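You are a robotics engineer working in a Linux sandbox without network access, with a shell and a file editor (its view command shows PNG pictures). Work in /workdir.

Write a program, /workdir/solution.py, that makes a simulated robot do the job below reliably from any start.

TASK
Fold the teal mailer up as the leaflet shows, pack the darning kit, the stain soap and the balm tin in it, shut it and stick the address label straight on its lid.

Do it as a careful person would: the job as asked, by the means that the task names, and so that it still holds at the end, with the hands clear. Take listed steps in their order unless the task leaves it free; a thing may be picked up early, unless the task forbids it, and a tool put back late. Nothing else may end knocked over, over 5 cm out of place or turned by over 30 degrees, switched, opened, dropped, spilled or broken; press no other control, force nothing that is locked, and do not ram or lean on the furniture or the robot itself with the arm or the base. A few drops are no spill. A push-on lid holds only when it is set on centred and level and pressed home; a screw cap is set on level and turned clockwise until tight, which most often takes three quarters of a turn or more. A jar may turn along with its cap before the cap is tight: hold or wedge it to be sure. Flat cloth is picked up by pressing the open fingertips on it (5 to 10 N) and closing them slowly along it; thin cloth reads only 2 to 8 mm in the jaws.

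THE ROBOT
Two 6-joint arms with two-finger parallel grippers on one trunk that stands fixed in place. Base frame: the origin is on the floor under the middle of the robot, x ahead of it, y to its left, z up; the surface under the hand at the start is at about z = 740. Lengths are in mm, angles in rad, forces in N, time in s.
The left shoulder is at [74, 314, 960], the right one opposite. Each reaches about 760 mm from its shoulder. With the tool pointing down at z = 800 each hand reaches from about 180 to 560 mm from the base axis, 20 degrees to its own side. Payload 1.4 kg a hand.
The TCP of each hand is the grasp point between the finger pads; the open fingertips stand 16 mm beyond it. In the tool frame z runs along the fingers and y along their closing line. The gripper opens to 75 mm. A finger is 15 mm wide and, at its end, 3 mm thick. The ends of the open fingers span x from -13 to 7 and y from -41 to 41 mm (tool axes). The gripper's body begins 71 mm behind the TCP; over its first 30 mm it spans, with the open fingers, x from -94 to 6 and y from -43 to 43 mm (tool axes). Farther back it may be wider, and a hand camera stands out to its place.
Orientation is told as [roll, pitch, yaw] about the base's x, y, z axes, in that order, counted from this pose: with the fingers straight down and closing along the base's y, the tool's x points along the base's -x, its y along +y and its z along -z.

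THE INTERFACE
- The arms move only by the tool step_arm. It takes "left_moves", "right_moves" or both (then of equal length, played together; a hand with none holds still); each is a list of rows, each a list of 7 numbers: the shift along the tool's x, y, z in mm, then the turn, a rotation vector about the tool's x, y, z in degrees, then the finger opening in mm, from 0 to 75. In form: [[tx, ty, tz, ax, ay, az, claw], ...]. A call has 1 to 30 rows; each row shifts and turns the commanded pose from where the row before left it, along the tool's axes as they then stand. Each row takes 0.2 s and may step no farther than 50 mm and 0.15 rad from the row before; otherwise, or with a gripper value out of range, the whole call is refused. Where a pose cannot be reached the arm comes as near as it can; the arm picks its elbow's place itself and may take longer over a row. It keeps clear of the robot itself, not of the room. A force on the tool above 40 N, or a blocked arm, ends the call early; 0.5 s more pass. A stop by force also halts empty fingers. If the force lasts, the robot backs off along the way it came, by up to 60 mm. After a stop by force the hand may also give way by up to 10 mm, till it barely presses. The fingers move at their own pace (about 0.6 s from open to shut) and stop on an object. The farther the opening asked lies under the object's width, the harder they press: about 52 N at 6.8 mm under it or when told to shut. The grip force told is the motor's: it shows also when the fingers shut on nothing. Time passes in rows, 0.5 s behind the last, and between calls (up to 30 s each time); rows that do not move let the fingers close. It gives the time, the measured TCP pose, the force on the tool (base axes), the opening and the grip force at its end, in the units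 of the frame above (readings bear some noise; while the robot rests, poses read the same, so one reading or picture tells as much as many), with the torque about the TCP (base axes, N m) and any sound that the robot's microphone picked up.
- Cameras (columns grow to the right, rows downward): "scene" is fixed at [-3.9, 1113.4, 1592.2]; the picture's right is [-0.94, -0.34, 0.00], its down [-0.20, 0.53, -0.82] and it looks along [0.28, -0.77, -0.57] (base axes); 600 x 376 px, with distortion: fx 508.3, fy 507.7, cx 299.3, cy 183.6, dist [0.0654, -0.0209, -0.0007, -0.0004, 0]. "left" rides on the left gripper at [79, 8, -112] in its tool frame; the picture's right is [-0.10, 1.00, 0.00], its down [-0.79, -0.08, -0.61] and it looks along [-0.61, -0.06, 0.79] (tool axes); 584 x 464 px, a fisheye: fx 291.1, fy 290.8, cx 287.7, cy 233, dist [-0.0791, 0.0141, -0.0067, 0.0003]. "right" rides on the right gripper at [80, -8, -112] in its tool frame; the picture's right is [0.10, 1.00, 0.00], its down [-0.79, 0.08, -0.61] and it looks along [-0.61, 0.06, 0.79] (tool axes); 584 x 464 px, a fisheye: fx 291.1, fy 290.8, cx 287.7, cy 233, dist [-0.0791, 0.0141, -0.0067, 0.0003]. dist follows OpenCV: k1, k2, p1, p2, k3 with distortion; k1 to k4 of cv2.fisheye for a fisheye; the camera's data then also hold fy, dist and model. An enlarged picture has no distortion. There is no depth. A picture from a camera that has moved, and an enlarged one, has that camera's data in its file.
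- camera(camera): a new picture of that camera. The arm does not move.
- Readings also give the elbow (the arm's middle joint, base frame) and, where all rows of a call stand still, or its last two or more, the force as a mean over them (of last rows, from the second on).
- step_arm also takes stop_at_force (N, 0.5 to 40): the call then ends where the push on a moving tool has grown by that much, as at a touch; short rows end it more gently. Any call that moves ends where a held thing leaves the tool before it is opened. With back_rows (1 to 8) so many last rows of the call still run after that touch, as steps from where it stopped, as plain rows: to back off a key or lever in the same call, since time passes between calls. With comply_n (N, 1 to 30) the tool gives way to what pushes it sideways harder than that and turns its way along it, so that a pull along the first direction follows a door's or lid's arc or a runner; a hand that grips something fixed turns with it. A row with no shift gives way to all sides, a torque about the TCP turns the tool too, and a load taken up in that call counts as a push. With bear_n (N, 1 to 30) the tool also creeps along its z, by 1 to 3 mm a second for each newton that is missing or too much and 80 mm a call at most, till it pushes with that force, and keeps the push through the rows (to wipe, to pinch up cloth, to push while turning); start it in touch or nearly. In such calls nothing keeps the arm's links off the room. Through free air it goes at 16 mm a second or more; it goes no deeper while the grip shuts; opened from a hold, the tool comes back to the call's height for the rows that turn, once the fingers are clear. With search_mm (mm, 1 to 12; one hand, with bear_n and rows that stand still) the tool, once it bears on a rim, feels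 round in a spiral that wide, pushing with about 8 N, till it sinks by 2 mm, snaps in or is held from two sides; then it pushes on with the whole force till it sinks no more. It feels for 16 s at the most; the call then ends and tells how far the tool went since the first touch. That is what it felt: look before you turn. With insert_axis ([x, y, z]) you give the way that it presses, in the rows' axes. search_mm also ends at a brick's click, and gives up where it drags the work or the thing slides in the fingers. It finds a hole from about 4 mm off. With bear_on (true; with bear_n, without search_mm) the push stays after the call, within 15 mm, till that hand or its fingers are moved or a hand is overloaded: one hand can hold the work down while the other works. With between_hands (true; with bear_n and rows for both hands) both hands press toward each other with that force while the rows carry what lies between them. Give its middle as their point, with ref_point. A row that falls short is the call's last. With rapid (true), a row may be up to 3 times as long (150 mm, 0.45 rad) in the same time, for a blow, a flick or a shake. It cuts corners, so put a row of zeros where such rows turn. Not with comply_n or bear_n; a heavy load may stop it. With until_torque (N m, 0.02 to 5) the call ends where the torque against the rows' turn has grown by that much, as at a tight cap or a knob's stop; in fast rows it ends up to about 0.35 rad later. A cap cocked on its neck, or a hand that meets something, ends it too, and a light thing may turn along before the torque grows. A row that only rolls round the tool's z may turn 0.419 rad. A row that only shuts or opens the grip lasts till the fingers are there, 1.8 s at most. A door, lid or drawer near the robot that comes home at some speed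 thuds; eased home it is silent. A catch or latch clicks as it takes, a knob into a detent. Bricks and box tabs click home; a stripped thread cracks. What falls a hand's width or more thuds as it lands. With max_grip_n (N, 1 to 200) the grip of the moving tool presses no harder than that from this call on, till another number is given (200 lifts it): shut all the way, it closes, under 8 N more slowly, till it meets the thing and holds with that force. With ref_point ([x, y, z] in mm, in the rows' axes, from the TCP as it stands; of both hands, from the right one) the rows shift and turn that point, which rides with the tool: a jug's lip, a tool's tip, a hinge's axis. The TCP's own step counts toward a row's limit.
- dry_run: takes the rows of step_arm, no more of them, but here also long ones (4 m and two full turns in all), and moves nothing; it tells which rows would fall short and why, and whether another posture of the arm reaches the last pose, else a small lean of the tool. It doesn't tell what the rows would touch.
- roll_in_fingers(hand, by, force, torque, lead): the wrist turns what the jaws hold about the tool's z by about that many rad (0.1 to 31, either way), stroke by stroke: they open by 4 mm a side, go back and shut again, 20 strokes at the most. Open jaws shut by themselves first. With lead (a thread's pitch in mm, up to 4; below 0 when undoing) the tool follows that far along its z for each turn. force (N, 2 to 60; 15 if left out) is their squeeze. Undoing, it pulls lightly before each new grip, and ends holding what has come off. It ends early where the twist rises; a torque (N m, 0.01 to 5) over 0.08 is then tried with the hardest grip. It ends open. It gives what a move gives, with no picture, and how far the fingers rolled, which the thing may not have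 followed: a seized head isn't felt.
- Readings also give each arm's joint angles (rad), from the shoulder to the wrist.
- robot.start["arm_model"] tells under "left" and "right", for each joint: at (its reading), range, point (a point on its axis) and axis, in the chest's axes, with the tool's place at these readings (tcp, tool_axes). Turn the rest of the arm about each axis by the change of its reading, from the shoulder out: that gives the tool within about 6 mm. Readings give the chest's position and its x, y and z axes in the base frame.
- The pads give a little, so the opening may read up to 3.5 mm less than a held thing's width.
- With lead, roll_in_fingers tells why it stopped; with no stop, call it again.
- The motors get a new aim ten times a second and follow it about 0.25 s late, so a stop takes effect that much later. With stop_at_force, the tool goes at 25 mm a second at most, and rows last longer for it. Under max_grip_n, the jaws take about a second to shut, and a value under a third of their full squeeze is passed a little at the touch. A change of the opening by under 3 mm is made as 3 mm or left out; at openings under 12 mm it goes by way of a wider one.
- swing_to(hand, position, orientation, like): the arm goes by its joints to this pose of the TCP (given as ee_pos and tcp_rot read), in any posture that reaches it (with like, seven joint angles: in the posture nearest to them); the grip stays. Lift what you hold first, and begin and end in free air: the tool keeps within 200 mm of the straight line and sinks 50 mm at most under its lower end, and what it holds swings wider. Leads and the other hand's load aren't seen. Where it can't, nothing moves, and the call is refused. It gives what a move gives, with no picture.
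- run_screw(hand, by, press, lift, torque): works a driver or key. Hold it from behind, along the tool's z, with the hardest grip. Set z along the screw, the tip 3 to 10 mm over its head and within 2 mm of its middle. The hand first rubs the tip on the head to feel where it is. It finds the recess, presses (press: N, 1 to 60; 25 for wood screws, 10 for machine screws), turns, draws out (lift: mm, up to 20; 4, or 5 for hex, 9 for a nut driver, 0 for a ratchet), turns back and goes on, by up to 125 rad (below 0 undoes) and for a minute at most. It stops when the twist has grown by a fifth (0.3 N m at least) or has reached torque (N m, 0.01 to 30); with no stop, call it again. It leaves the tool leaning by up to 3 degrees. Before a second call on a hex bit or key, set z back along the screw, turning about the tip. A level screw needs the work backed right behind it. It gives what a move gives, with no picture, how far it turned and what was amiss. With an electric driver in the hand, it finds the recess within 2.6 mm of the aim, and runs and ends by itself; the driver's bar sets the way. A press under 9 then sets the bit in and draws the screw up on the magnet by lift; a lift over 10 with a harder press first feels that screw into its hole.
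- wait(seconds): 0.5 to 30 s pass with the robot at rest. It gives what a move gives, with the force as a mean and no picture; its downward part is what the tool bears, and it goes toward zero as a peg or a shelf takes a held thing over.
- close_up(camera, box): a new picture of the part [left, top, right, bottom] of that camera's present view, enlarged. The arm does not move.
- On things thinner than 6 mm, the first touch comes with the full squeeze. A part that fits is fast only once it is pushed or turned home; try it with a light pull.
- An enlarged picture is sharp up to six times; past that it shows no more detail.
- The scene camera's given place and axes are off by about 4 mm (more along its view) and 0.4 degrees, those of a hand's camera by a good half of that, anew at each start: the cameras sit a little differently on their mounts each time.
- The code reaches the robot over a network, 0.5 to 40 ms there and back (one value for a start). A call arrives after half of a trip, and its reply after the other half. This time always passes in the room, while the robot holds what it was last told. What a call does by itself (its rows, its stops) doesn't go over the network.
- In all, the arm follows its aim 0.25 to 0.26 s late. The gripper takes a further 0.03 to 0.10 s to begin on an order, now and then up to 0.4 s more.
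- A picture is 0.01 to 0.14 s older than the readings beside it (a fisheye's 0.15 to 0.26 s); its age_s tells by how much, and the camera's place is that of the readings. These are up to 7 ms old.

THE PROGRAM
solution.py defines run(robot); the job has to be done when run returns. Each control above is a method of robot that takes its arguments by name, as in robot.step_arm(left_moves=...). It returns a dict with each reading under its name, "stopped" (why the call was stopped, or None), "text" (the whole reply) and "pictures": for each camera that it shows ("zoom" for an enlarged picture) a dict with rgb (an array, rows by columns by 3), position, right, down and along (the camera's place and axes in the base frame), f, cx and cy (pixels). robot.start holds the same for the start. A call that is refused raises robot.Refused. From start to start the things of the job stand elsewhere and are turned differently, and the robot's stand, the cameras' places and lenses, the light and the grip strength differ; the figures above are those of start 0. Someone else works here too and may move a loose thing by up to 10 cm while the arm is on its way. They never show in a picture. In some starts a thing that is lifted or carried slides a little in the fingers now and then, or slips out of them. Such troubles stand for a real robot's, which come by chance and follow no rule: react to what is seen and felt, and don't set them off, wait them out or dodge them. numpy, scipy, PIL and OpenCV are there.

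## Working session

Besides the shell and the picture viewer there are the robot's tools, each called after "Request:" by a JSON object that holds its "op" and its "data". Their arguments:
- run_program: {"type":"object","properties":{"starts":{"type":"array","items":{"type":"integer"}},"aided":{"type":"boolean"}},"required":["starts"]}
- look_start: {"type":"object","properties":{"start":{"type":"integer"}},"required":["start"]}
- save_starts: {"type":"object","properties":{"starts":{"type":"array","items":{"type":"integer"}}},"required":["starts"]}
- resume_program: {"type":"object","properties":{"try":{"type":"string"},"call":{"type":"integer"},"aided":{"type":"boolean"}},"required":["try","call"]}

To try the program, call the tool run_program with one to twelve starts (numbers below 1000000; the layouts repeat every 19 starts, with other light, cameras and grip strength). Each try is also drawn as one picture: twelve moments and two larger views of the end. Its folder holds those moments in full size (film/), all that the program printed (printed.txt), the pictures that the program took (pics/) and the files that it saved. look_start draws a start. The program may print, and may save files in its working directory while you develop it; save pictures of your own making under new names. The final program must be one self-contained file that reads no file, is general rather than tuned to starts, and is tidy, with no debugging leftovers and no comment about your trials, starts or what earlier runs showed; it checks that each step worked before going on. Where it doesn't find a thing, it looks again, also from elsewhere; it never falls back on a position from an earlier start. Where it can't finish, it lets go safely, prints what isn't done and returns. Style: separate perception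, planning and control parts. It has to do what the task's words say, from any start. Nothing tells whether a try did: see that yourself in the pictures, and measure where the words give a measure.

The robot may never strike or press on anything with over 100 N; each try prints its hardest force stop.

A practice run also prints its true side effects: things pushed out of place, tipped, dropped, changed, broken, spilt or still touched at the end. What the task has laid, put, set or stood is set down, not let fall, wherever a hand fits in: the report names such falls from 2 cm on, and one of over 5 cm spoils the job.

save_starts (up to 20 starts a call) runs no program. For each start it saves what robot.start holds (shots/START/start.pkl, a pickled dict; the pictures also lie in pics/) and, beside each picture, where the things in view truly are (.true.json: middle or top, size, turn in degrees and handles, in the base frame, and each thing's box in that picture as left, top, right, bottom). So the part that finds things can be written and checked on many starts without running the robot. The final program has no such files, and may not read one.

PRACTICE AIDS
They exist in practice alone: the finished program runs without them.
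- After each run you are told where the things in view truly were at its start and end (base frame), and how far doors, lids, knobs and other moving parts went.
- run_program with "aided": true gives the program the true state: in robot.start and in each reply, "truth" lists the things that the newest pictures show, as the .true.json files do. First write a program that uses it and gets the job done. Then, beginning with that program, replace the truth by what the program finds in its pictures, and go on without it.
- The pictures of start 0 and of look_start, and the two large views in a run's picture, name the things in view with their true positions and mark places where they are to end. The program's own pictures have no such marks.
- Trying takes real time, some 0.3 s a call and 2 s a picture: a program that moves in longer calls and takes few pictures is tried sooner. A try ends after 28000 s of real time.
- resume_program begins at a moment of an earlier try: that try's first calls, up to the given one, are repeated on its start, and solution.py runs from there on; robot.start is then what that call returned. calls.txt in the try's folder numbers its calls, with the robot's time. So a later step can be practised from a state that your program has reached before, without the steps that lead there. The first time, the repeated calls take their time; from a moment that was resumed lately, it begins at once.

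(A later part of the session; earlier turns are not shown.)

Request:
{"op": "run_program", "data": {"starts": [9], "aided": true}}

```text
start 9: the program ran to its end; ended at 0 s after 11 calls; force stops 0; side effects: none; picture: runs/002_start9/film.png
truly, at the start (base frame, mm): teal mailer middle [436.0, 37.0, 741.0], turned -104.0 degrees; darning kit middle [434.0, 381.0, 748.0], turned -53.0 degrees; teal mailer inside top [440.0, 36.0, 743.0], turned -104.0 degrees; stain soap middle [655.0, 276.0, 748.0], turned -172.0 degrees; balm tin middle [629.0, 367.0, 748.0], turned 85.0 degrees; address label middle [432.0, -355.0, 815.0], turned -90.0 degrees; teal mailer left front ear middle [373.0, 185.0, 741.0], turned to -0.0 degrees (shut 90.0, open 0.0); label feeder middle [470.0, -354.0, 777.0], turned -90.0 degrees; teal mailer left wall top middle [478.0, 207.0, 741.0], turned to 0.0 degrees (shut 90.0, open 0.0); teal mailer left inner wall middle [486.0, 243.0, 741.0], turned to 0.0 degrees (shut 90.0, open 0.0); teal mailer left outer wall middle [469.0, 171.0, 741.0], turned to 0.0 degrees (shut 90.0, open 0.0); teal mailer front wall middle [341.0, 60.0, 741.0], turned to 0.0 degrees (shut 90.0, open 0.0); teal mailer right inner wall middle [385.0, -168.0, 741.0], turned to 0.0 degrees (shut 90.0, open 0.0); teal mailer left back ear middle [560.0, 139.0, 741.0], turned to 0.0 degrees (shut 90.0, open 0.0); teal mailer right wall top middle [394.0, -133.0, 741.0], turned to 0.0 degrees (shut 90.0, open 0.0); teal mailer right front ear middle [311.0, -65.0, 741.0], turned to -0.0 degrees (shut 90.0, open 0.0)
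truly, at the end (base frame, mm): teal mailer middle [436.0, 37.0, 741.0], turned -104.0 degrees; darning kit middle [434.0, 381.0, 748.0], turned -53.0 degrees; teal mailer inside top [440.0, 36.0, 743.0], turned -104.0 degrees; stain soap middle [655.0, 276.0, 748.0], turned -172.0 degrees; balm tin middle [629.0, 367.0, 748.0], turned 85.0 degrees; address label middle [432.0, -355.0, 815.0], turned -90.0 degrees; teal mailer left front ear middle [373.0, 185.0, 741.0], turned to -0.0 degrees (shut 90.0, open 0.0); label feeder middle [470.0, -354.0, 777.0], turned -90.0 degrees; teal mailer left wall top middle [478.0, 207.0, 741.0], turned to 0.0 degrees (shut 90.0, open 0.0); teal mailer left inner wall middle [486.0, 243.0, 741.0], turned to 0.0 degrees (shut 90.0, open 0.0); teal mailer left outer wall middle [469.0, 171.0, 741.0], turned to 0.0 degrees (shut 90.0, open 0.0); teal mailer front wall middle [341.0, 60.0, 741.0], turned to 0.0 degrees (shut 90.0, open 0.0); teal mailer right inner wall middle [385.0, -168.0, 741.0], turned to 0.0 degrees (shut 90.0, open 0.0); teal mailer left back ear middle [560.0, 139.0, 741.0], turned to 0.0 degrees (shut 90.0, open 0.0); teal mailer right wall top middle [394.0, -133.0, 741.0], turned to 0.0 degrees (shut 90.0, open 0.0); teal mailer right front ear middle [311.0, -65.0, 741.0], turned to -0.0 degrees (shut 90.0, open 0.0)
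truly, parts that move: teal mailer left front ear turns from 90 (shut) to 0 (open) degrees: -0 at the start, -0 to -0 on the way, -0 at the end; teal mailer left wall top turns from 90 (shut) to 0 (open) degrees: 0 at the start, 0 to 0 on the way, 0 at the end; teal mailer left inner wall turns from 90 (shut) to 0 (open) degrees: 0 at the start, 0 to 0 on the way, 0 at the end; teal mailer left outer wall turns from 90 (shut) to 0 (open) degrees: 0 at the start, 0 to 0 on the way, 0 at the end; teal mailer front wall turns from 90 (shut) to 0 (open) degrees: 0 at the start, 0 to 0 on the way, 0 at the end; teal mailer right inner wall turns from 90 (shut) to 0 (open) degrees: 0 at the start, 0 to 0 on the way, 0 at the end; teal mailer left back ear turns from 90 (shut) to 0 (open) degrees: 0 at the start, 0 to 0 on the way, 0 at the end; teal mailer right wall top turns from 90 (shut) to 0 (open) degrees: 0 at the start, 0 to 0 on the way, 0 at the end
1.68 times; it has an f, cx and cy of its own
{'position': array([ 135.5, -427.9, 1689.3]), 'right': array([ 0.8194, -0.5732,  0.    ]), 'down': array([-0.4479, -0.6404, -0.6239]), 'along': array([ 0.3576,  0.5113, -0.7815]), 'f': 795.1, 'cx': 83.5, 'cy': 273.2, 'age_s': 0.048, 'rgb': (377, 600, 3)}
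taken
['Refused', '_answer', '_n', 'start']
```

```bash
cd /workdir; ls -R runs | head -60; cat runs/002_start9/calls.txt
```

```text
runs:
002_start9

runs/002_start9:
calls.txt
film
film.png
pics
printed.txt
solution.py

runs/002_start9/film:
00_0s.png
01_0s.png
02_0s.png
03_0s.png
04_0s.png
05_0s.png
06_0s.png
07_0s.png
08_0s.png
09_0s.png
10_0s.png
11_0s.png

runs/002_start9/pics:
000_left.json
000_left.png
000_right.json
000_right.png
000_scene.json
000_scene.png
001_zoom.json
001_zoom.png
002_zoom.json
002_zoom.png
003_zoom.json
003_zoom.png
004_zoom.json
004_zoom.png
005_zoom.json
005_zoom.png
006_zoom.json
006_zoom.png
007_zoom.json
007_zoom.png
008_zoom.json
008_zoom.png
009_zoom.json
009_zoom.png
010_right.json
010_right.png
011_zoom.json
011_zoom.png
1 0.0 s close_up
2 0.0 s close_up
3 0.0 s close_up
4 0.0 s close_up
5 0.1 s close_up
6 0.1 s close_up
7 0.1 s close_up
8 0.1 s close_up
9 0.1 s close_up
10 0.1 s camera
11 0.1 s close_up
```

```bash
cd /workdir; cat > tile.py <<'E'
import sys,cv2,numpy as np,os
def tile(files,out,cols=3,w=600,label=True):
    ims=[]
    for f in files:
        im=cv2.imread(f) if isinstance(f,str) else f
        if im is None: continue
        s=w/im.shape[1]; im=cv2.resize(im,None,fx=s,fy=s,interpolation=cv2.INTER_AREA if s<1 else cv2.INTER_CUBIC)
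        if label and isinstance(f,str): cv2.putText(im,os.path.basename(f)[:-4],(4,16),0,0.55,(0,0,255),2)
        ims.append(im)
    rows=[]
    for j in range(0,len(ims),cols):
        sub=ims[j:j+cols]; h=max(i.shape[0] for i in sub)
        row=np.zeros((h,w*cols,3),np.uint8)
        for k,i in enumerate(sub): row[:i.shape[0],k*w:k*w+min(w,i.shape[1])]=i[:,:w]
        rows.append(row)
    cv2.imwrite(out,np.vstack(rows))
if __name__=='__main__':
    tile(sys.argv[4:],sys.argv[1],int(sys.argv[2]),int(sys.argv[3]))
E
python3 tile.py v/a.png 2 900 runs/002_start9/pics/00[2-7]_zoom.png; python3 tile.py v/b.png 2 900 runs/002_start9/pics/00[189]_zoom.png runs/002_start9/pics/011_zoom.png
```

```text
(no output)
```

View /workdir/v/a.png

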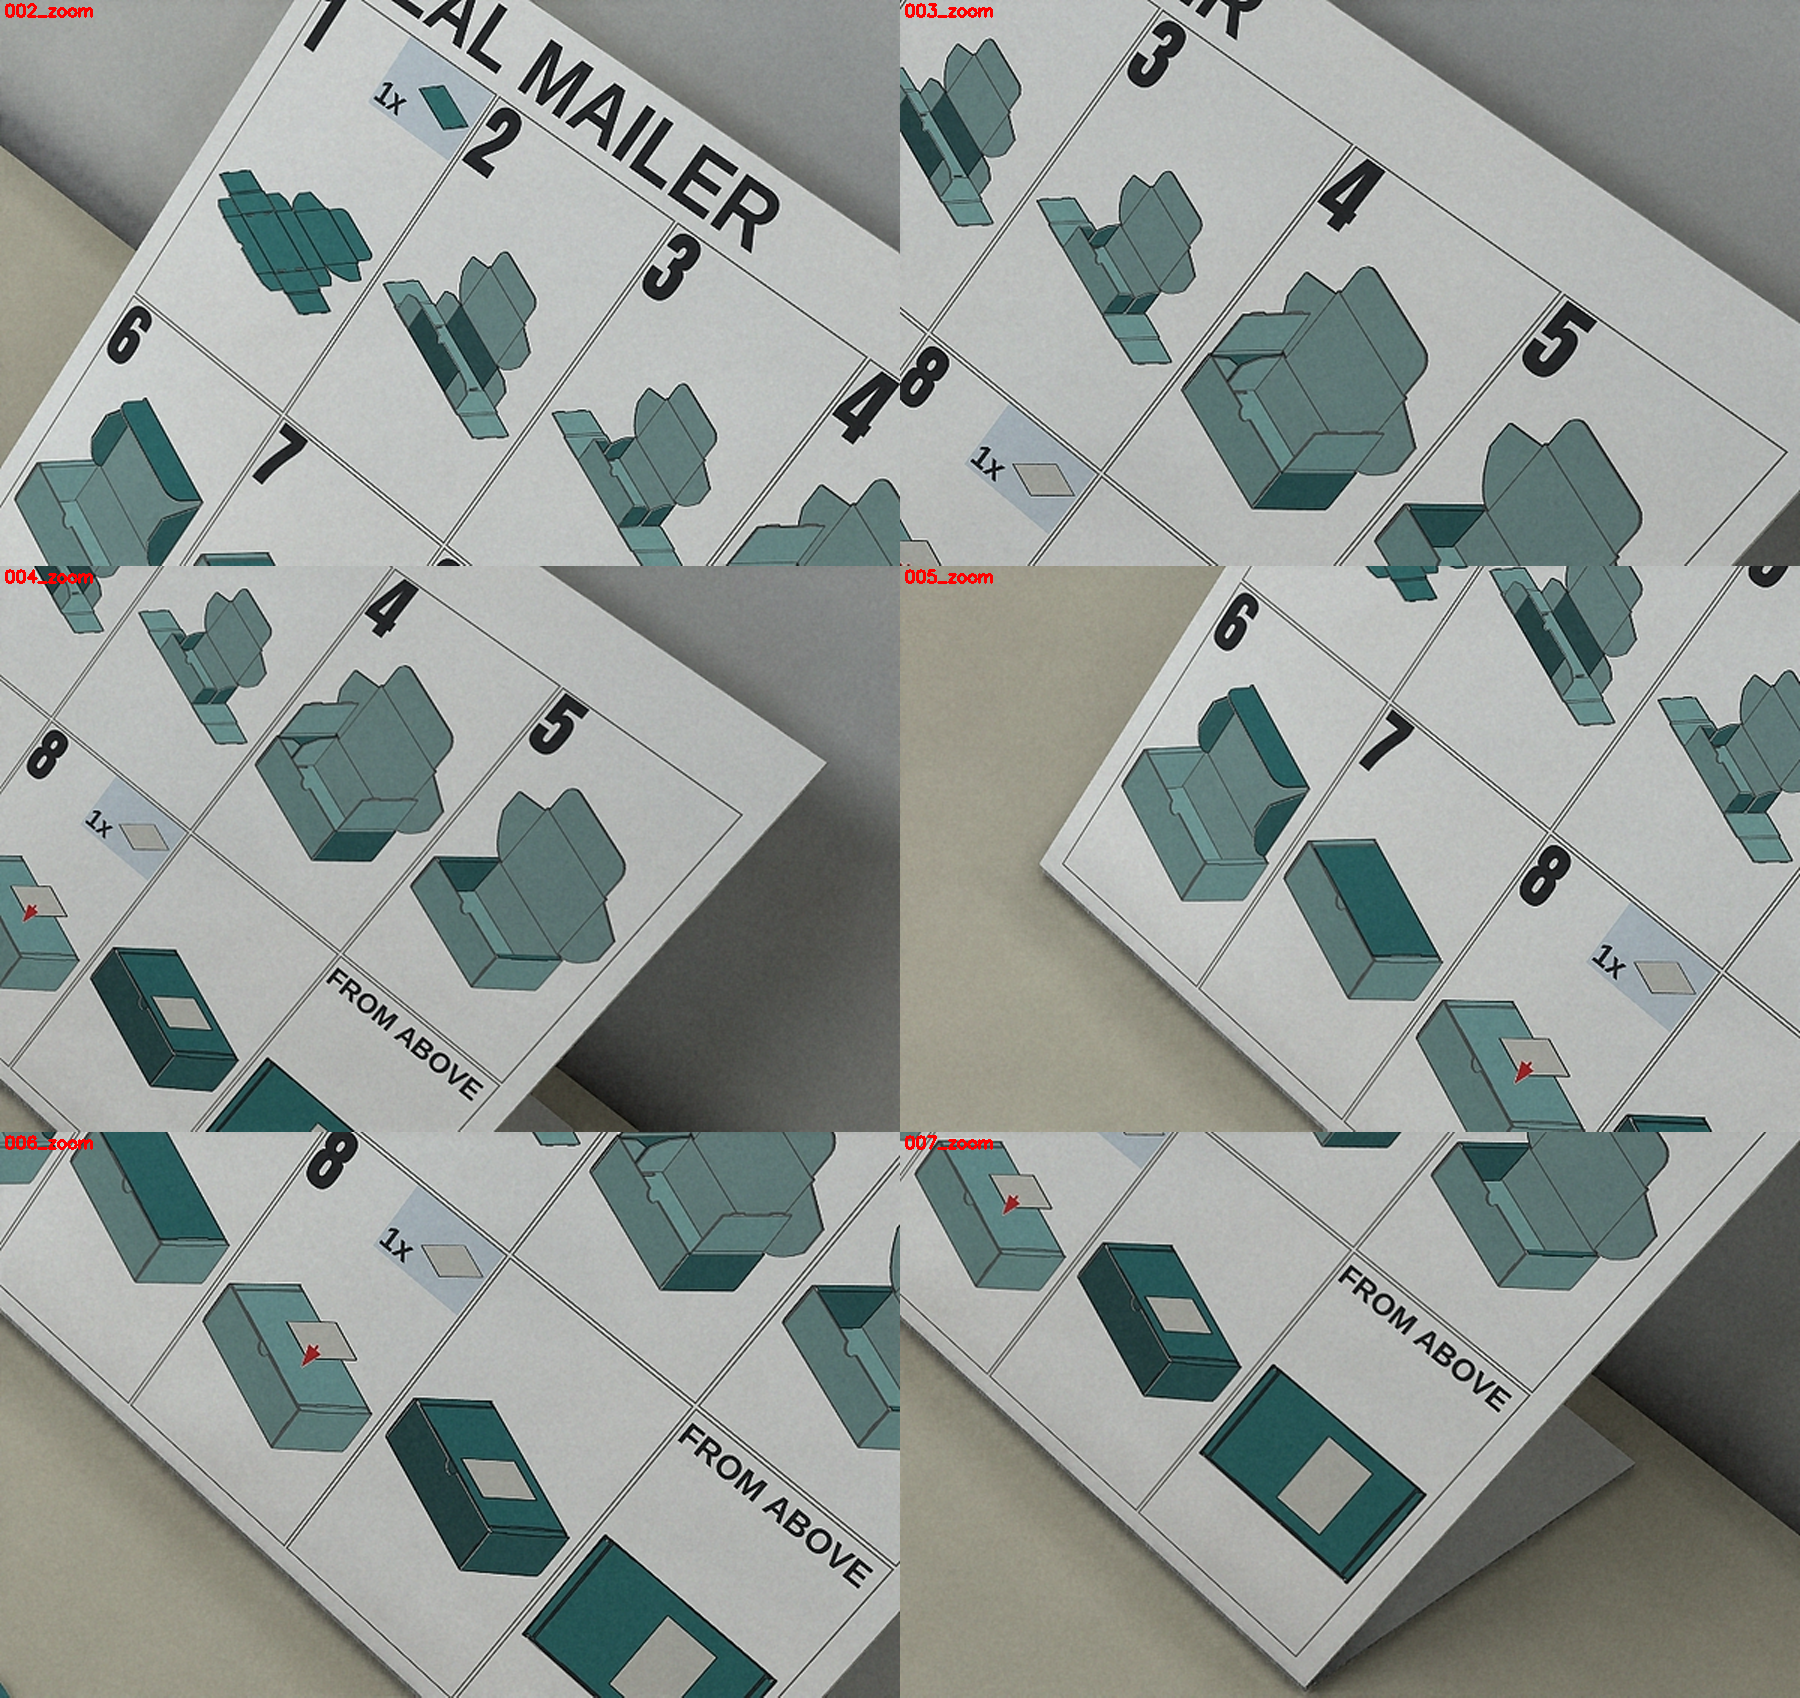

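View /workdir/v/b.png

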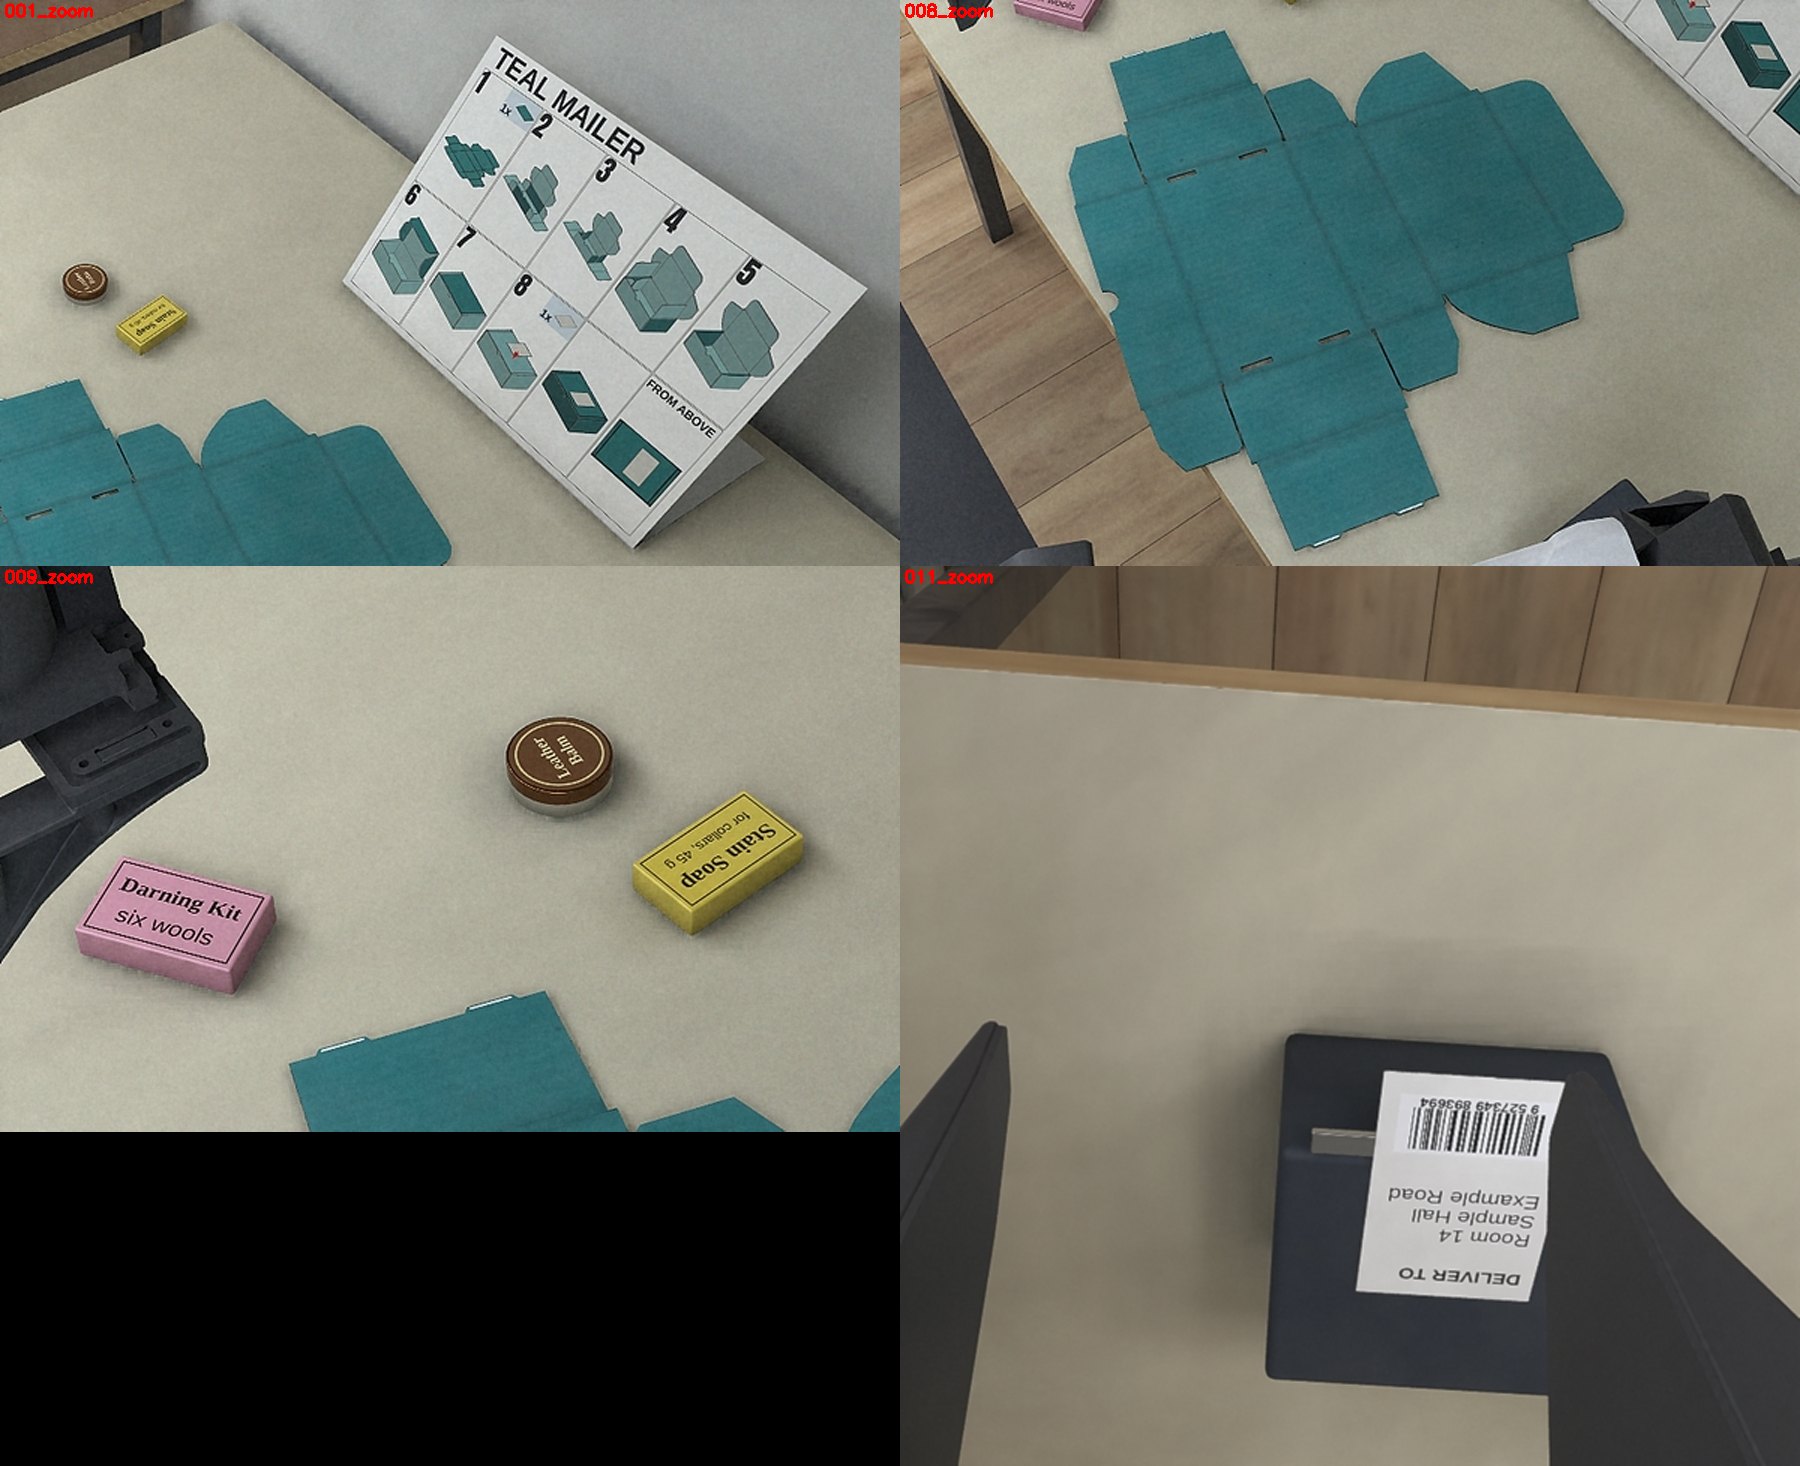

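```bash
cd /workdir; cat > g1.py <<'E'
import json,numpy as np,cv2,glob,collections
acc=collections.defaultdict(list)
for i in range(19):
    seen={}
    for c in ['scene','left','right']:
        for t in json.load(open(f'shots/{i}/pics/000_{c}.true.json'))['things']: seen[t['name']]=t
    m=seen['teal mailer']; a=np.radians(m['yaw']+90); R=np.array([[np.cos(a),-np.sin(a),0],[np.sin(a),np.cos(a),0],[0,0,1]]); c=np.array(m['centre']);c[2]=740
    for n,t in seen.items():
        if 'moves' in t:
            acc[n].append(np.r_[R.T@(np.array(t['pivot'])-c),R.T@(np.array(t['centre'])-c),R.T@(np.array(t.get('handles',[t['centre']])[0])-c),t['shut_open']])
    print(i,[ (n[:7],np.round(R.T@(np.array(t['centre'])-c))[:2].tolist(),(t['yaw']-m['yaw']+180)%360-180) for n,t in seen.items() if 'moves' not in t and 'centre' in t and n!='teal mailer'])
np.set_printoptions(precision=1,suppress=True,linewidth=200)
for n,v in sorted(acc.items()): print(n,len(v),np.mean(v,0))
E
python3 g1.py
cat > rect.py <<'E'
import json,numpy as np,cv2
def proj(cam,P):
    d=P-np.array(cam['position']); x=d@np.array(cam['right']); y=d@np.array(cam['down']); z=d@np.array(cam['along'])
    f=cam['f']; fy=cam.get('fy',f)
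    if cam.get('model')=='fisheye':
        r=np.hypot(x,y)+1e-9; th=np.arctan2(r,z); k=cam['dist']; t=th*(1+k[0]*th**2+k[1]*th**4+k[2]*th**6+k[3]*th**8); a=x/r*t;b=y/r*t
    else:
        a=x/z;b=y/z
        if 'dist' in cam:
            k1,k2,p1,p2,k3=cam['dist']; r2=a*a+b*b; s=1+k1*r2+k2*r2**2+k3*r2**3
            a,b=a*s+2*p1*a*b+p2*(r2+2*a*a),b*s+p1*(r2+2*b*b)+2*p2*a*b
    return np.stack([f*a+cam['cx'],fy*b+cam['cy']],-1)
def rect(cam,img,c,a,xr,yr,s,z=743):
    X=np.arange(xr[1],xr[0],-1/s); Y=np.arange(yr[1],yr[0],-1/s); YY,XX=np.meshgrid(Y,X)
    P=np.stack([c[0]+XX*np.cos(a)-YY*np.sin(a),c[1]+XX*np.sin(a)+YY*np.cos(a),XX*0+z],-1)
    uv=proj(cam,P).astype(np.float32)
    return cv2.remap(img,uv[...,0],uv[...,1],cv2.INTER_LINEAR)
if __name__=='__main__':
    import pickle
    ims=[]
    for i in range(19):
        s=pickle.load(open(f'shots/{i}/start.pkl','rb')); cam=s['pictures']['scene']
        im=rect(cam,cam['rgb'][:,:,::-1].copy(),(0,0),0,(0,1000),(-650,650),0.28,740)
        cv2.putText(im,str(i),(5,20),0,.7,(0,0,255),2)
        for x in range(100,1000,100): cv2.line(im,(175,int((1000-x)*.28)),(189,int((1000-x)*.28)),(0,0,255),1)
        ims.append(im)
    ims.append(ims[0]*0)
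    cv2.imwrite('v/a.png',np.vstack([np.hstack(ims[j:j+5]) for j in range(0,20,5)]))
E
python3 rect.py
```

```text
0 [('darning', [230.0, 202.0], 95.0), ('stain s', [284.0, 287.0], 54.0), ('balm ti', [154.0, 322.0], -39.0), ('address', [68.0, -444.0], 6.0)]
1 [('darning', [118.0, 254.0], 15.0), ('stain s', [214.0, 343.0], -140.0), ('balm ti', [334.0, 167.0], -54.0), ('address', [101.0, -457.0], -47.0)]
2 [('darning', [-102.0, 460.0], -126.0), ('stain s', [125.0, 396.0], -150.0), ('balm ti', [-189.0, 311.0], 141.0), ('address', [203.0, -333.0], -2.0)]
3 [('darning', [134.0, 254.0], -30.0), ('stain s', [-43.0, 302.0], -35.0), ('balm ti', [62.0, 405.0], -175.0), ('address', [305.0, -325.0], 20.0)]
4 [('darning', [295.0, 247.0], -12.0), ('stain s', [184.0, 356.0], -52.0), ('balm ti', [9.0, 341.0], -132.0), ('address', [8.0, -336.0], -8.0)]
5 [('darning', [-10.0, 454.0], -103.0), ('stain s', [199.0, 286.0], 113.0), ('balm ti', [324.0, 195.0], -5.0), ('address', [207.0, -305.0], -10.0)]
6 [('darning', [67.0, 357.0], -46.0), ('stain s', [-137.0, 223.0], -80.0), ('balm ti', [-60.0, 374.0], 148.0), ('address', [203.0, -422.0], -8.0), ('label f', [241.0, -427.0], -8.0)]
7 [('darning', [255.0, 314.0], -72.0), ('stain s', [166.0, 358.0], -33.0), ('balm ti', [356.0, 189.0], -168.0), ('address', [45.0, -279.0], -40.0)]
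8 [('darning', [-100.0, 290.0], 52.0), ('stain s', [76.0, 338.0], -35.0), ('balm ti', [176.0, 373.0], 124.0), ('address', [172.0, -343.0], 39.0)]
9 [('darning', [-85.0, 333.0], 51.0), ('stain s', [155.0, 285.0], -68.0), ('balm ti', [107.0, 367.0], -171.0), ('address', [91.0, -381.0], 14.0), ('label f', [128.0, -371.0], 14.0)]
10 [('darning', [191.0, 376.0], 74.0), ('stain s', [102.0, 441.0], 17.0), ('balm ti', [231.0, 266.0], -121.0), ('address', [-2.0, -307.0], -23.0)]
11 [('darning', [284.0, 245.0], 7.0), ('stain s', [73.0, 393.0], 147.0), ('balm ti', [221.0, 374.0], -56.0), ('address', [-152.0, -278.0], -32.0)]
12 [('darning', [301.0, 321.0], -116.0), ('stain s', [145.0, 359.0], -21.0), ('balm ti', [276.0, 194.0], 91.0), ('address', [-53.0, -344.0], -24.0), ('label f', [-18.0, -359.0], -24.0)]
13 [('darning', [-166.0, 354.0], -42.0), ('stain s', [-124.0, 231.0], -136.0), ('balm ti', [67.0, 359.0], 152.0), ('address', [254.0, -285.0], -17.0)]
14 [('darning', [123.0, 365.0], -34.0), ('stain s', [272.0, 418.0], -64.0), ('balm ti', [265.0, 255.0], 85.0), ('address', [-181.0, -323.0], -53.0)]
15 [('darning', [47.0, 362.0], -145.0), ('stain s', [148.0, 200.0], 40.0), ('balm ti', [211.0, 301.0], 135.0), ('address', [-97.0, -366.0], -32.0), ('label f', [-64.0, -387.0], -32.0)]
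16 [('darning', [-74.0, 385.0], -99.0), ('stain s', [255.0, 237.0], -144.0), ('balm ti', [-179.0, 344.0], 128.0), ('address', [302.0, -257.0], 27.0)]
17 [('darning', [271.0, 364.0], -75.0), ('stain s', [203.0, 223.0], 149.0), ('balm ti', [284.0, 218.0], 59.0), ('address', [4.0, -387.0], 7.0)]
18 [('darning', [-20.0, 411.0], -105.0), ('stain s', [-56.0, 293.0], -98.0), ('balm ti', [69.0, 311.0], -117.0), ('address', [134.0, -397.0], 29.0)]
teal mailer back wall 11 [64.1 -0.2  1.  98.3 -0.1  1.  98.3 -0.1  1.  90.   0. ]
teal mailer front wall 18 [-63.8   0.2   1.  -97.7   0.2   1.  -97.7   0.2   1.   90.    0. ]
teal mailer left back ear 11 [ 99.1  99.9   1.   97.  128.7   1.   92.9 151.9   1.   90.    0. ]
teal mailer left front ear 14 [-98.4 100.4   1.  -96.2 129.    1.  -92.4 152.3   1.   90.    0. ]
teal mailer left inner wall 17 [  0.2 178.1   1.    0.3 211.8   1.    0.4 237.4   1.   90.    0. ]
teal mailer left lid wing 3 [193.1  91.2   1.  195.7 116.8   1.  208.9 142.3   1.   90.    0. ]
teal mailer left outer wall 15 [  0.4 103.3   1.    0.4 137.6   1.    0.4 137.6   1.   90.    0. ]
teal mailer left wall top 16 [  0.5 171.3   1.    0.3 174.9   1.    0.3 174.9   1.   90.    0. ]
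teal mailer lid 1 [132.8   0.6   1.  195.1   0.6   1.  195.1   0.6   1.   90.    0. ]
teal mailer right back ear 9 [  98.6 -100.3    1.    96.2 -128.9    1.    92.3 -152.3    1.    90.     0. ]
teal mailer right front ear 16 [ -98.9  -99.7    1.   -96.9 -128.6    1.   -93.  -151.8    1.    90.     0. ]
teal mailer right inner wall 11 [  -0.4 -178.     1.    -0.8 -211.6    1.    -0.8 -237.2    1.    90.     0. ]
teal mailer right lid wing 1 [ 191.4  -93.1    1.   194.1 -118.3    1.   206.7 -144.     1.    90.     0. ]
teal mailer right outer wall 18 [  -0.2 -103.3    1.    -0.3 -137.4    1.    -0.3 -137.4    1.    90.     0. ]
teal mailer right wall top 18 [  -0.2 -171.1    1.    -0.3 -174.8    1.    -0.3 -174.8    1.    90.     0. ]
```

View /workdir/v/a.png

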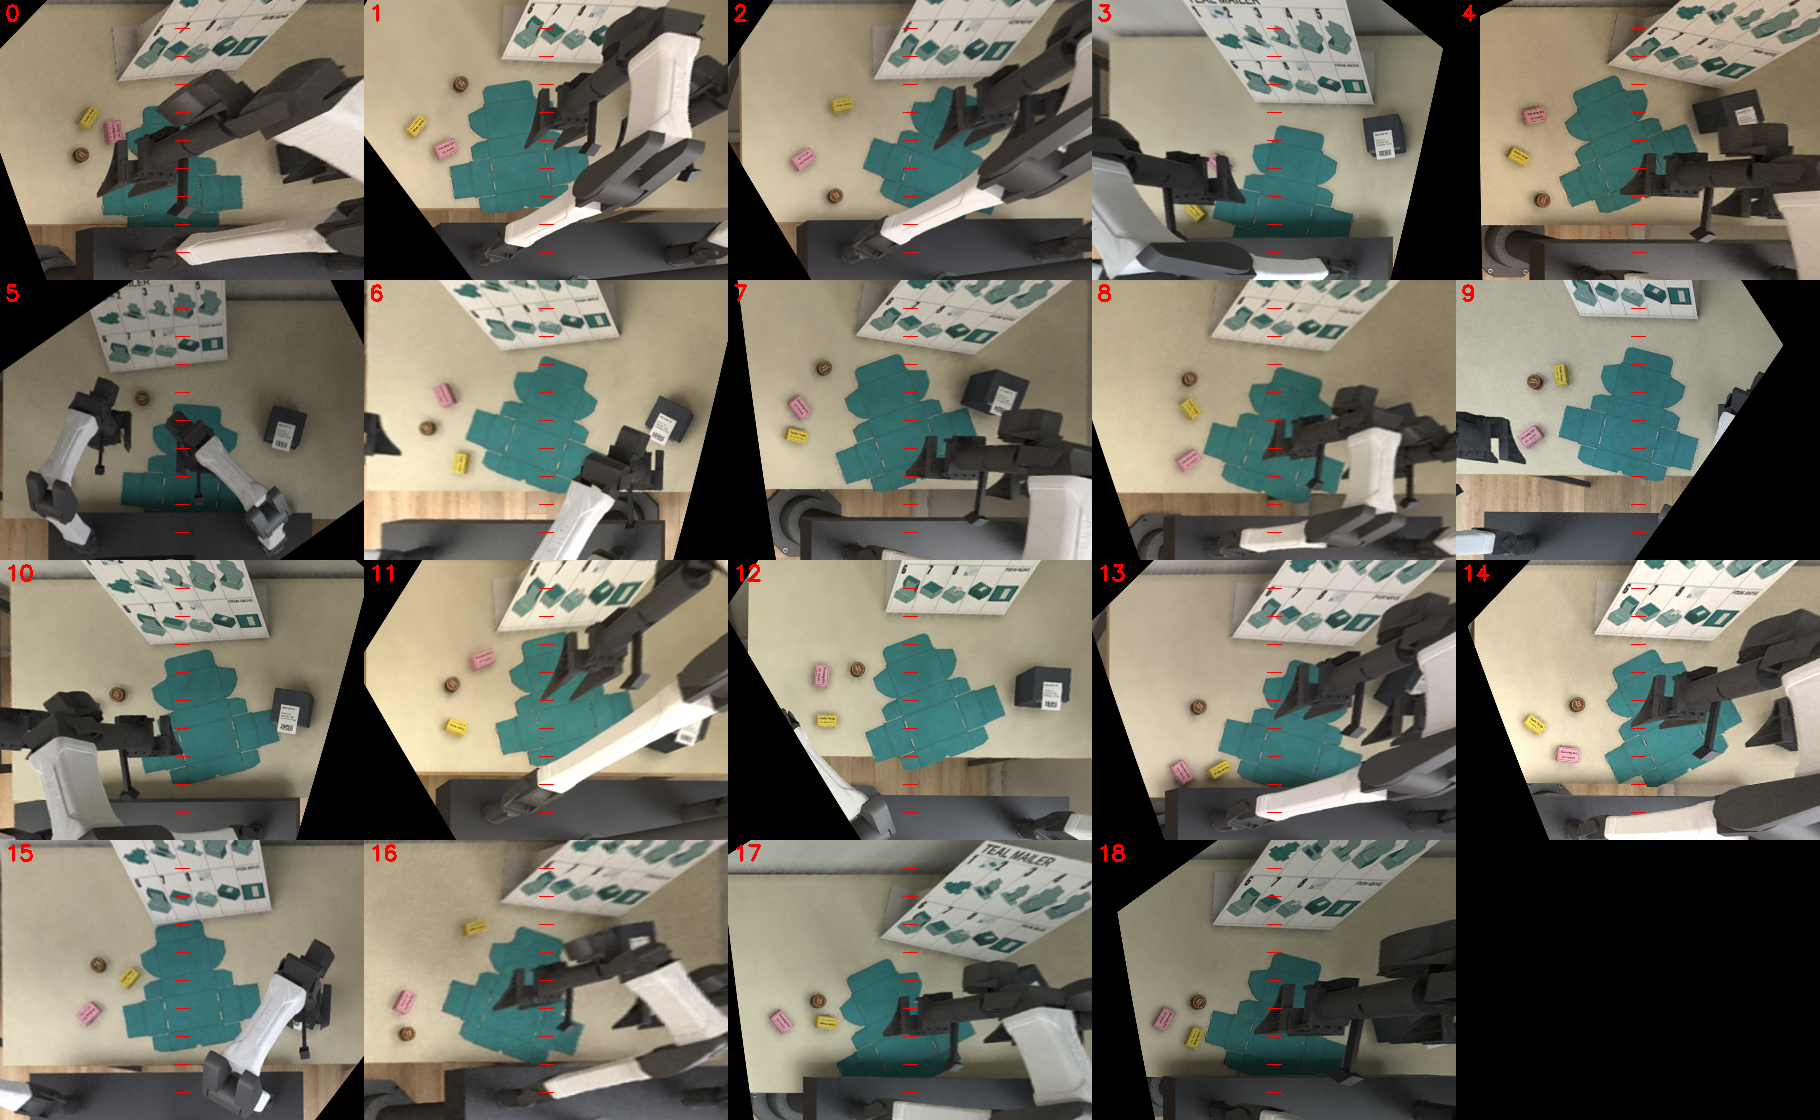

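```bash
cd /workdir; cat > solution.py <<'E'
import numpy as np, os, sys, time, pickle
from scipy.spatial.transform import Rotation as Rot
R0=np.diag([-1.,1,-1])
def run(robot):
    print(os.getcwd(), os.listdir('.'))
    def show(r,h='left'):
        print(r['time_s'],r[h+'_ee_pos'],r[h+'_tcp_rot'],r[h+'_wrist_force'],r[h+'_joint angles'],r['stopped'],list(r.get('pictures',{})))
    show(robot.start)
    r=robot.step_arm(left_moves=[[0,0,0,0,0,0,75]]); print(r['text']); print(r.keys()); show(r)
    for i in range(3):
        r=robot.step_arm(left_moves=[[0,0,0,0,0,0,75]]); show(r)
    for i in range(4):
        r=robot.step_arm(left_moves=[[0,0,2,0,0,0,75]]); show(r)
    for i in range(4):
        r=robot.step_arm(left_moves=[[0,0,-2,0,0,0,75]]); show(r)
    for i in range(4):
        r=robot.step_arm(left_moves=[[-2,0,0,0,0,0,75]]); show(r)
    for i in range(4):
        r=robot.step_arm(left_moves=[[2,0,0,0,0,0,75]]); show(r)
    r=robot.step_arm(left_moves=[[0,-20,20,0,0,0,75]]*5); show(r)
    r=robot.wait(seconds=1); show(r)
    r=robot.step_arm(left_moves=[[0,20,-20,0,0,0,75]]*5); show(r)
    r=robot.wait(seconds=1); show(r)
    r=robot.step_arm(left_moves=[[0,0,0,0,0,6,75]]*5); show(r)
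    r=robot.step_arm(left_moves=[[0,0,0,0,6,0,75]]*5); show(r)
    r=robot.step_arm(left_moves=[[0,0,0,6,0,0,75]]*5); show(r)
    r=robot.step_arm(left_moves=[[0,0,0,-6,0,0,75]]*5+[[0,0,0,0,-6,0,75]]*5+[[0,0,0,0,0,-6,75]]*5); show(r)
    r=robot.dry_run(left_moves=[[-500,0,0,0,0,0,75]]); print(r)
    r=robot.step_arm(left_moves=[[0,0,20,0,0,0,0]]*9); show(r)
    r=robot.step_arm(left_moves=[[0,0,4,0,0,0,0]]*20,stop_at_force=4); show(r); print(r['text'])
    r=robot.step_arm(left_moves=[[0,0,0,0,0,0,0]]*2); show(r)
    for i in range(5):
        r=robot.step_arm(left_moves=[[0,0,3,0,0,0,0]]); show(r)
    r=robot.camera(camera='scene'); print(r.keys(), r['truth'])
    r=robot.camera(camera='left')
    r=robot.step_arm(left_moves=[[0,0,-20,0,0,0,0]]*3); show(r)
E
```

```text
(no output)
```

Request:
{"op": "run_program", "data": {"starts": [9], "aided": true}}

```text
start 9: the program ran to its end; ended at 40 s after 40 calls; force stops 0; side effects: none; picture: runs/003_start9/film.png
truly, at the start (base frame, mm): teal mailer middle [436.0, 37.0, 741.0], turned -104.0 degrees; darning kit middle [434.0, 381.0, 748.0], turned -53.0 degrees; teal mailer inside top [440.0, 36.0, 743.0], turned -104.0 degrees; stain soap middle [655.0, 276.0, 748.0], turned -172.0 degrees; balm tin middle [629.0, 367.0, 748.0], turned 85.0 degrees; address label middle [432.0, -355.0, 815.0], turned -90.0 degrees; teal mailer left front ear middle [373.0, 185.0, 741.0], turned to -0.0 degrees (shut 90.0, open 0.0); label feeder middle [470.0, -354.0, 777.0], turned -90.0 degrees; teal mailer left wall top middle [478.0, 207.0, 741.0], turned to 0.0 degrees (shut 90.0, open 0.0); teal mailer left inner wall middle [486.0, 243.0, 741.0], turned to 0.0 degrees (shut 90.0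, open 0.0); teal mailer left outer wall middle [469.0, 171.0, 741.0], turned to 0.0 degrees (shut 90.0, open 0.0); teal mailer front wall middle [341.0, 60.0, 741.0], turned to 0.0 degrees (shut 90.0, open 0.0); teal mailer right inner wall middle [385.0, -168.0, 741.0], turned to 0.0 degrees (shut 90.0, open 0.0); teal mailer left back ear middle [560.0, 139.0, 741.0], turned to 0.0 degrees (shut 90.0, open 0.0); teal mailer right wall top middle [394.0, -133.0, 741.0], turned to 0.0 degrees (shut 90.0, open 0.0); teal mailer right front ear middle [311.0, -65.0, 741.0], turned to -0.0 degrees (shut 90.0, open 0.0)
truly, at the end (base frame, mm): teal mailer middle [436.0, 37.0, 741.0], turned -104.0 degrees; darning kit middle [434.0, 381.0, 748.0], turned -53.0 degrees; teal mailer inside top [440.0, 36.0, 743.0], turned -104.0 degrees; stain soap middle [655.0, 276.0, 748.0], turned -172.0 degrees; balm tin middle [629.0, 367.0, 748.0], turned 85.0 degrees; address label middle [432.0, -355.0, 815.0], turned -90.0 degrees; teal mailer left front ear middle [373.0, 185.0, 741.0], turned to -0.0 degrees (shut 90.0, open 0.0); teal mailer left inner wall middle [486.0, 243.0, 741.0], turned to 0.0 degrees (shut 90.0, open 0.0); teal mailer left wall top middle [478.0, 207.0, 741.0], turned to 0.0 degrees (shut 90.0, open 0.0); teal mailer left outer wall middle [469.0, 171.0, 741.0], turned to 0.0 degrees (shut 90.0, open 0.0); teal mailer left back ear middle [560.0, 139.0, 741.0], turned to 0.0 degrees (shut 90.0, open 0.0); teal mailer front wall middle [341.0, 60.0, 741.0], turned to 0.0 degrees (shut 90.0, open 0.0); label feeder middle [470.0, -354.0, 777.0], turned -90.0 degrees; teal mailer back wall middle [531.0, 14.0, 741.0], turned to -0.0 degrees (shut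 90.0, open 0.0); teal mailer left lid wing middle [653.0, 105.0, 741.0], turned to 0.0 degrees (shut 90.0, open 0.0); teal mailer right inner wall middle [385.0, -168.0, 741.0], turned to 0.0 degrees (shut 90.0, open 0.0)
truly, parts that move: teal mailer left front ear turns from 90 (shut) to 0 (open) degrees: -0 at the start, -0 to -0 on the way, -0 at the end; teal mailer left wall top turns from 90 (shut) to 0 (open) degrees: 0 at the start, 0 to 0 on the way, 0 at the end; teal mailer left inner wall turns from 90 (shut) to 0 (open) degrees: 0 at the start, 0 to 0 on the way, 0 at the end; teal mailer left outer wall turns from 90 (shut) to 0 (open) degrees: 0 at the start, 0 to 0 on the way, 0 at the end; teal mailer front wall turns from 90 (shut) to 0 (open) degrees: 0 at the start, 0 to 0 on the way, 0 at the end; teal mailer right inner wall turns from 90 (shut) to 0 (open) degrees: 0 at the start, 0 to 0 on the way, 0 at the end; teal mailer left back ear turns from 90 (shut) to 0 (open) degrees: 0 at the start, 0 to 0 on the way, 0 at the end; teal mailer right wall top turns from 90 (shut) to 0 (open) degrees: 0 at the start, 0 to 0 on the way, 0 at the end
70.0, 40.0, 17.0], 'yaw': -172.0, 'tilt': 0, 'foot_top_z': [740.0, 757.0]}, {'name': 'balm tin', 'centre': [629.0, 367.0, 748.0], 'size': [50.0, 50.0, 17.0], 'yaw': 85.0, 'tilt': 0, 'foot_top_z': [740.0, 757.0]}, {'name': 'address label', 'centre': [432.0, -355.0, 815.0], 'size': [60.0, 90.0, 0.0], 'yaw': -90.0, 'tilt': 0, 'foot_top_z': [814.0, 816.0]}, {'name': 'teal mailer left inner wall', 'centre': [486.0, 243.0, 741.0], 'handles': [[493.0, 268.0, 741.0]], 'moves': 'turns', 'axis': [0.97, -0.24, 0.0], 'pivot': [478.0, 210.0, 741.0], 'now': 0.0, 'shut_open': [90.0, 0.0]}, {'name': 'teal mailer left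 front ear', 'centre': [373.0, 185.0, 741.0], 'handles': [[382.0, 207.0, 741.0]], 'moves': 'turns', 'axis': [0.97, -0.24, 0.0], 'pivot': [364.0, 158.0, 741.0], 'now': -0.0, 'shut_open': [90.0, 0.0]}, {'name': 'teal mailer left wall top', 'centre': [478.0, 207.0, 741.0], 'moves': 'turns', 'axis': [0.97, -0.24, 0.0], 'pivot': [477.0, 203.0, 741.0], 'now': 0.0, 'shut_open': [90.0, 0.0]}, {'name': 'teal mailer left outer wall', 'centre': [469.0, 171.0, 741.0], 'moves': 'turns', 'axis': [0.97, -0.24, 0.0], 'pivot': [460.0, 137.0, 741.0], 'now': 0.0, 'shut_open': [90.0, 0.0]}, {'name': 'teal mailer left back ear', 'centre': [560.0, 139.0, 741.0], 'handles': [[562.0, 162.0, 741.0]], 'moves': 'turns', 'axis': [0.97, -0.24, 0.0], 'pivot': [556.0, 111.0, 741.0], 'now': 0.0, 'shut_open': [90.0, 0.0]}, {'name': 'teal mailer front wall', 'centre': [341.0, 60.0, 741.0], 'moves': 'turns', 'axis': [0.24, 0.97, 0.0], 'pivot': [374.0, 52.0, 741.0], 'now': 0.0, 'shut_open': [90.0, 0.0]}, {'name': 'label feeder', 'centre': [470.0, -354.0, 777.0], 'size': [120.0, 118.0, 75.0], 'yaw': -90.0, 'tilt': 0, 'foot_top_z': [740.0, 815.0]}, {'name': 'teal mailer back wall', 'centre': [531.0, 14.0, 741.0], 'moves': 'turns', 'axis': [-0.24, -0.97, 0.0], 'pivot': [498.0, 22.0, 741.0], 'now': -0.0, 'shut_open': [90.0, 0.0]}, {'name': 'teal mailer left lid wing', 'centre': [653.0, 105.0, 741.0], 'handles': [[672.0, 126.0, 741.0]], 'moves': 'turns', 'axis': [0.97, -0.24, 0.0], 'pivot': [645.0, 80.0, 741.0], 'now': 0.0, 'shut_open': [90.0, 0.0]}, {'name': 'teal mailer right inner wall', 'centre': [385.0, -168.0, 741.0], 'handles': [[379.0, -193.0, 741.0]], 'moves': 'turns', 'axis': [-0.97, 0.24, 0.0], 'pivot': [393.0, -136.0, 741.0], 'now': 0.0, 'shut_open': [90.0, 0.0]}]
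40.0 [387.9, 297.6, 787.9] [0.306, -0.398, -0.253] [1.3, -0.2, -1.1] [0.154, 0.325, 0.0, 2.349, 0.044, 1.836, -0.096] None []
```

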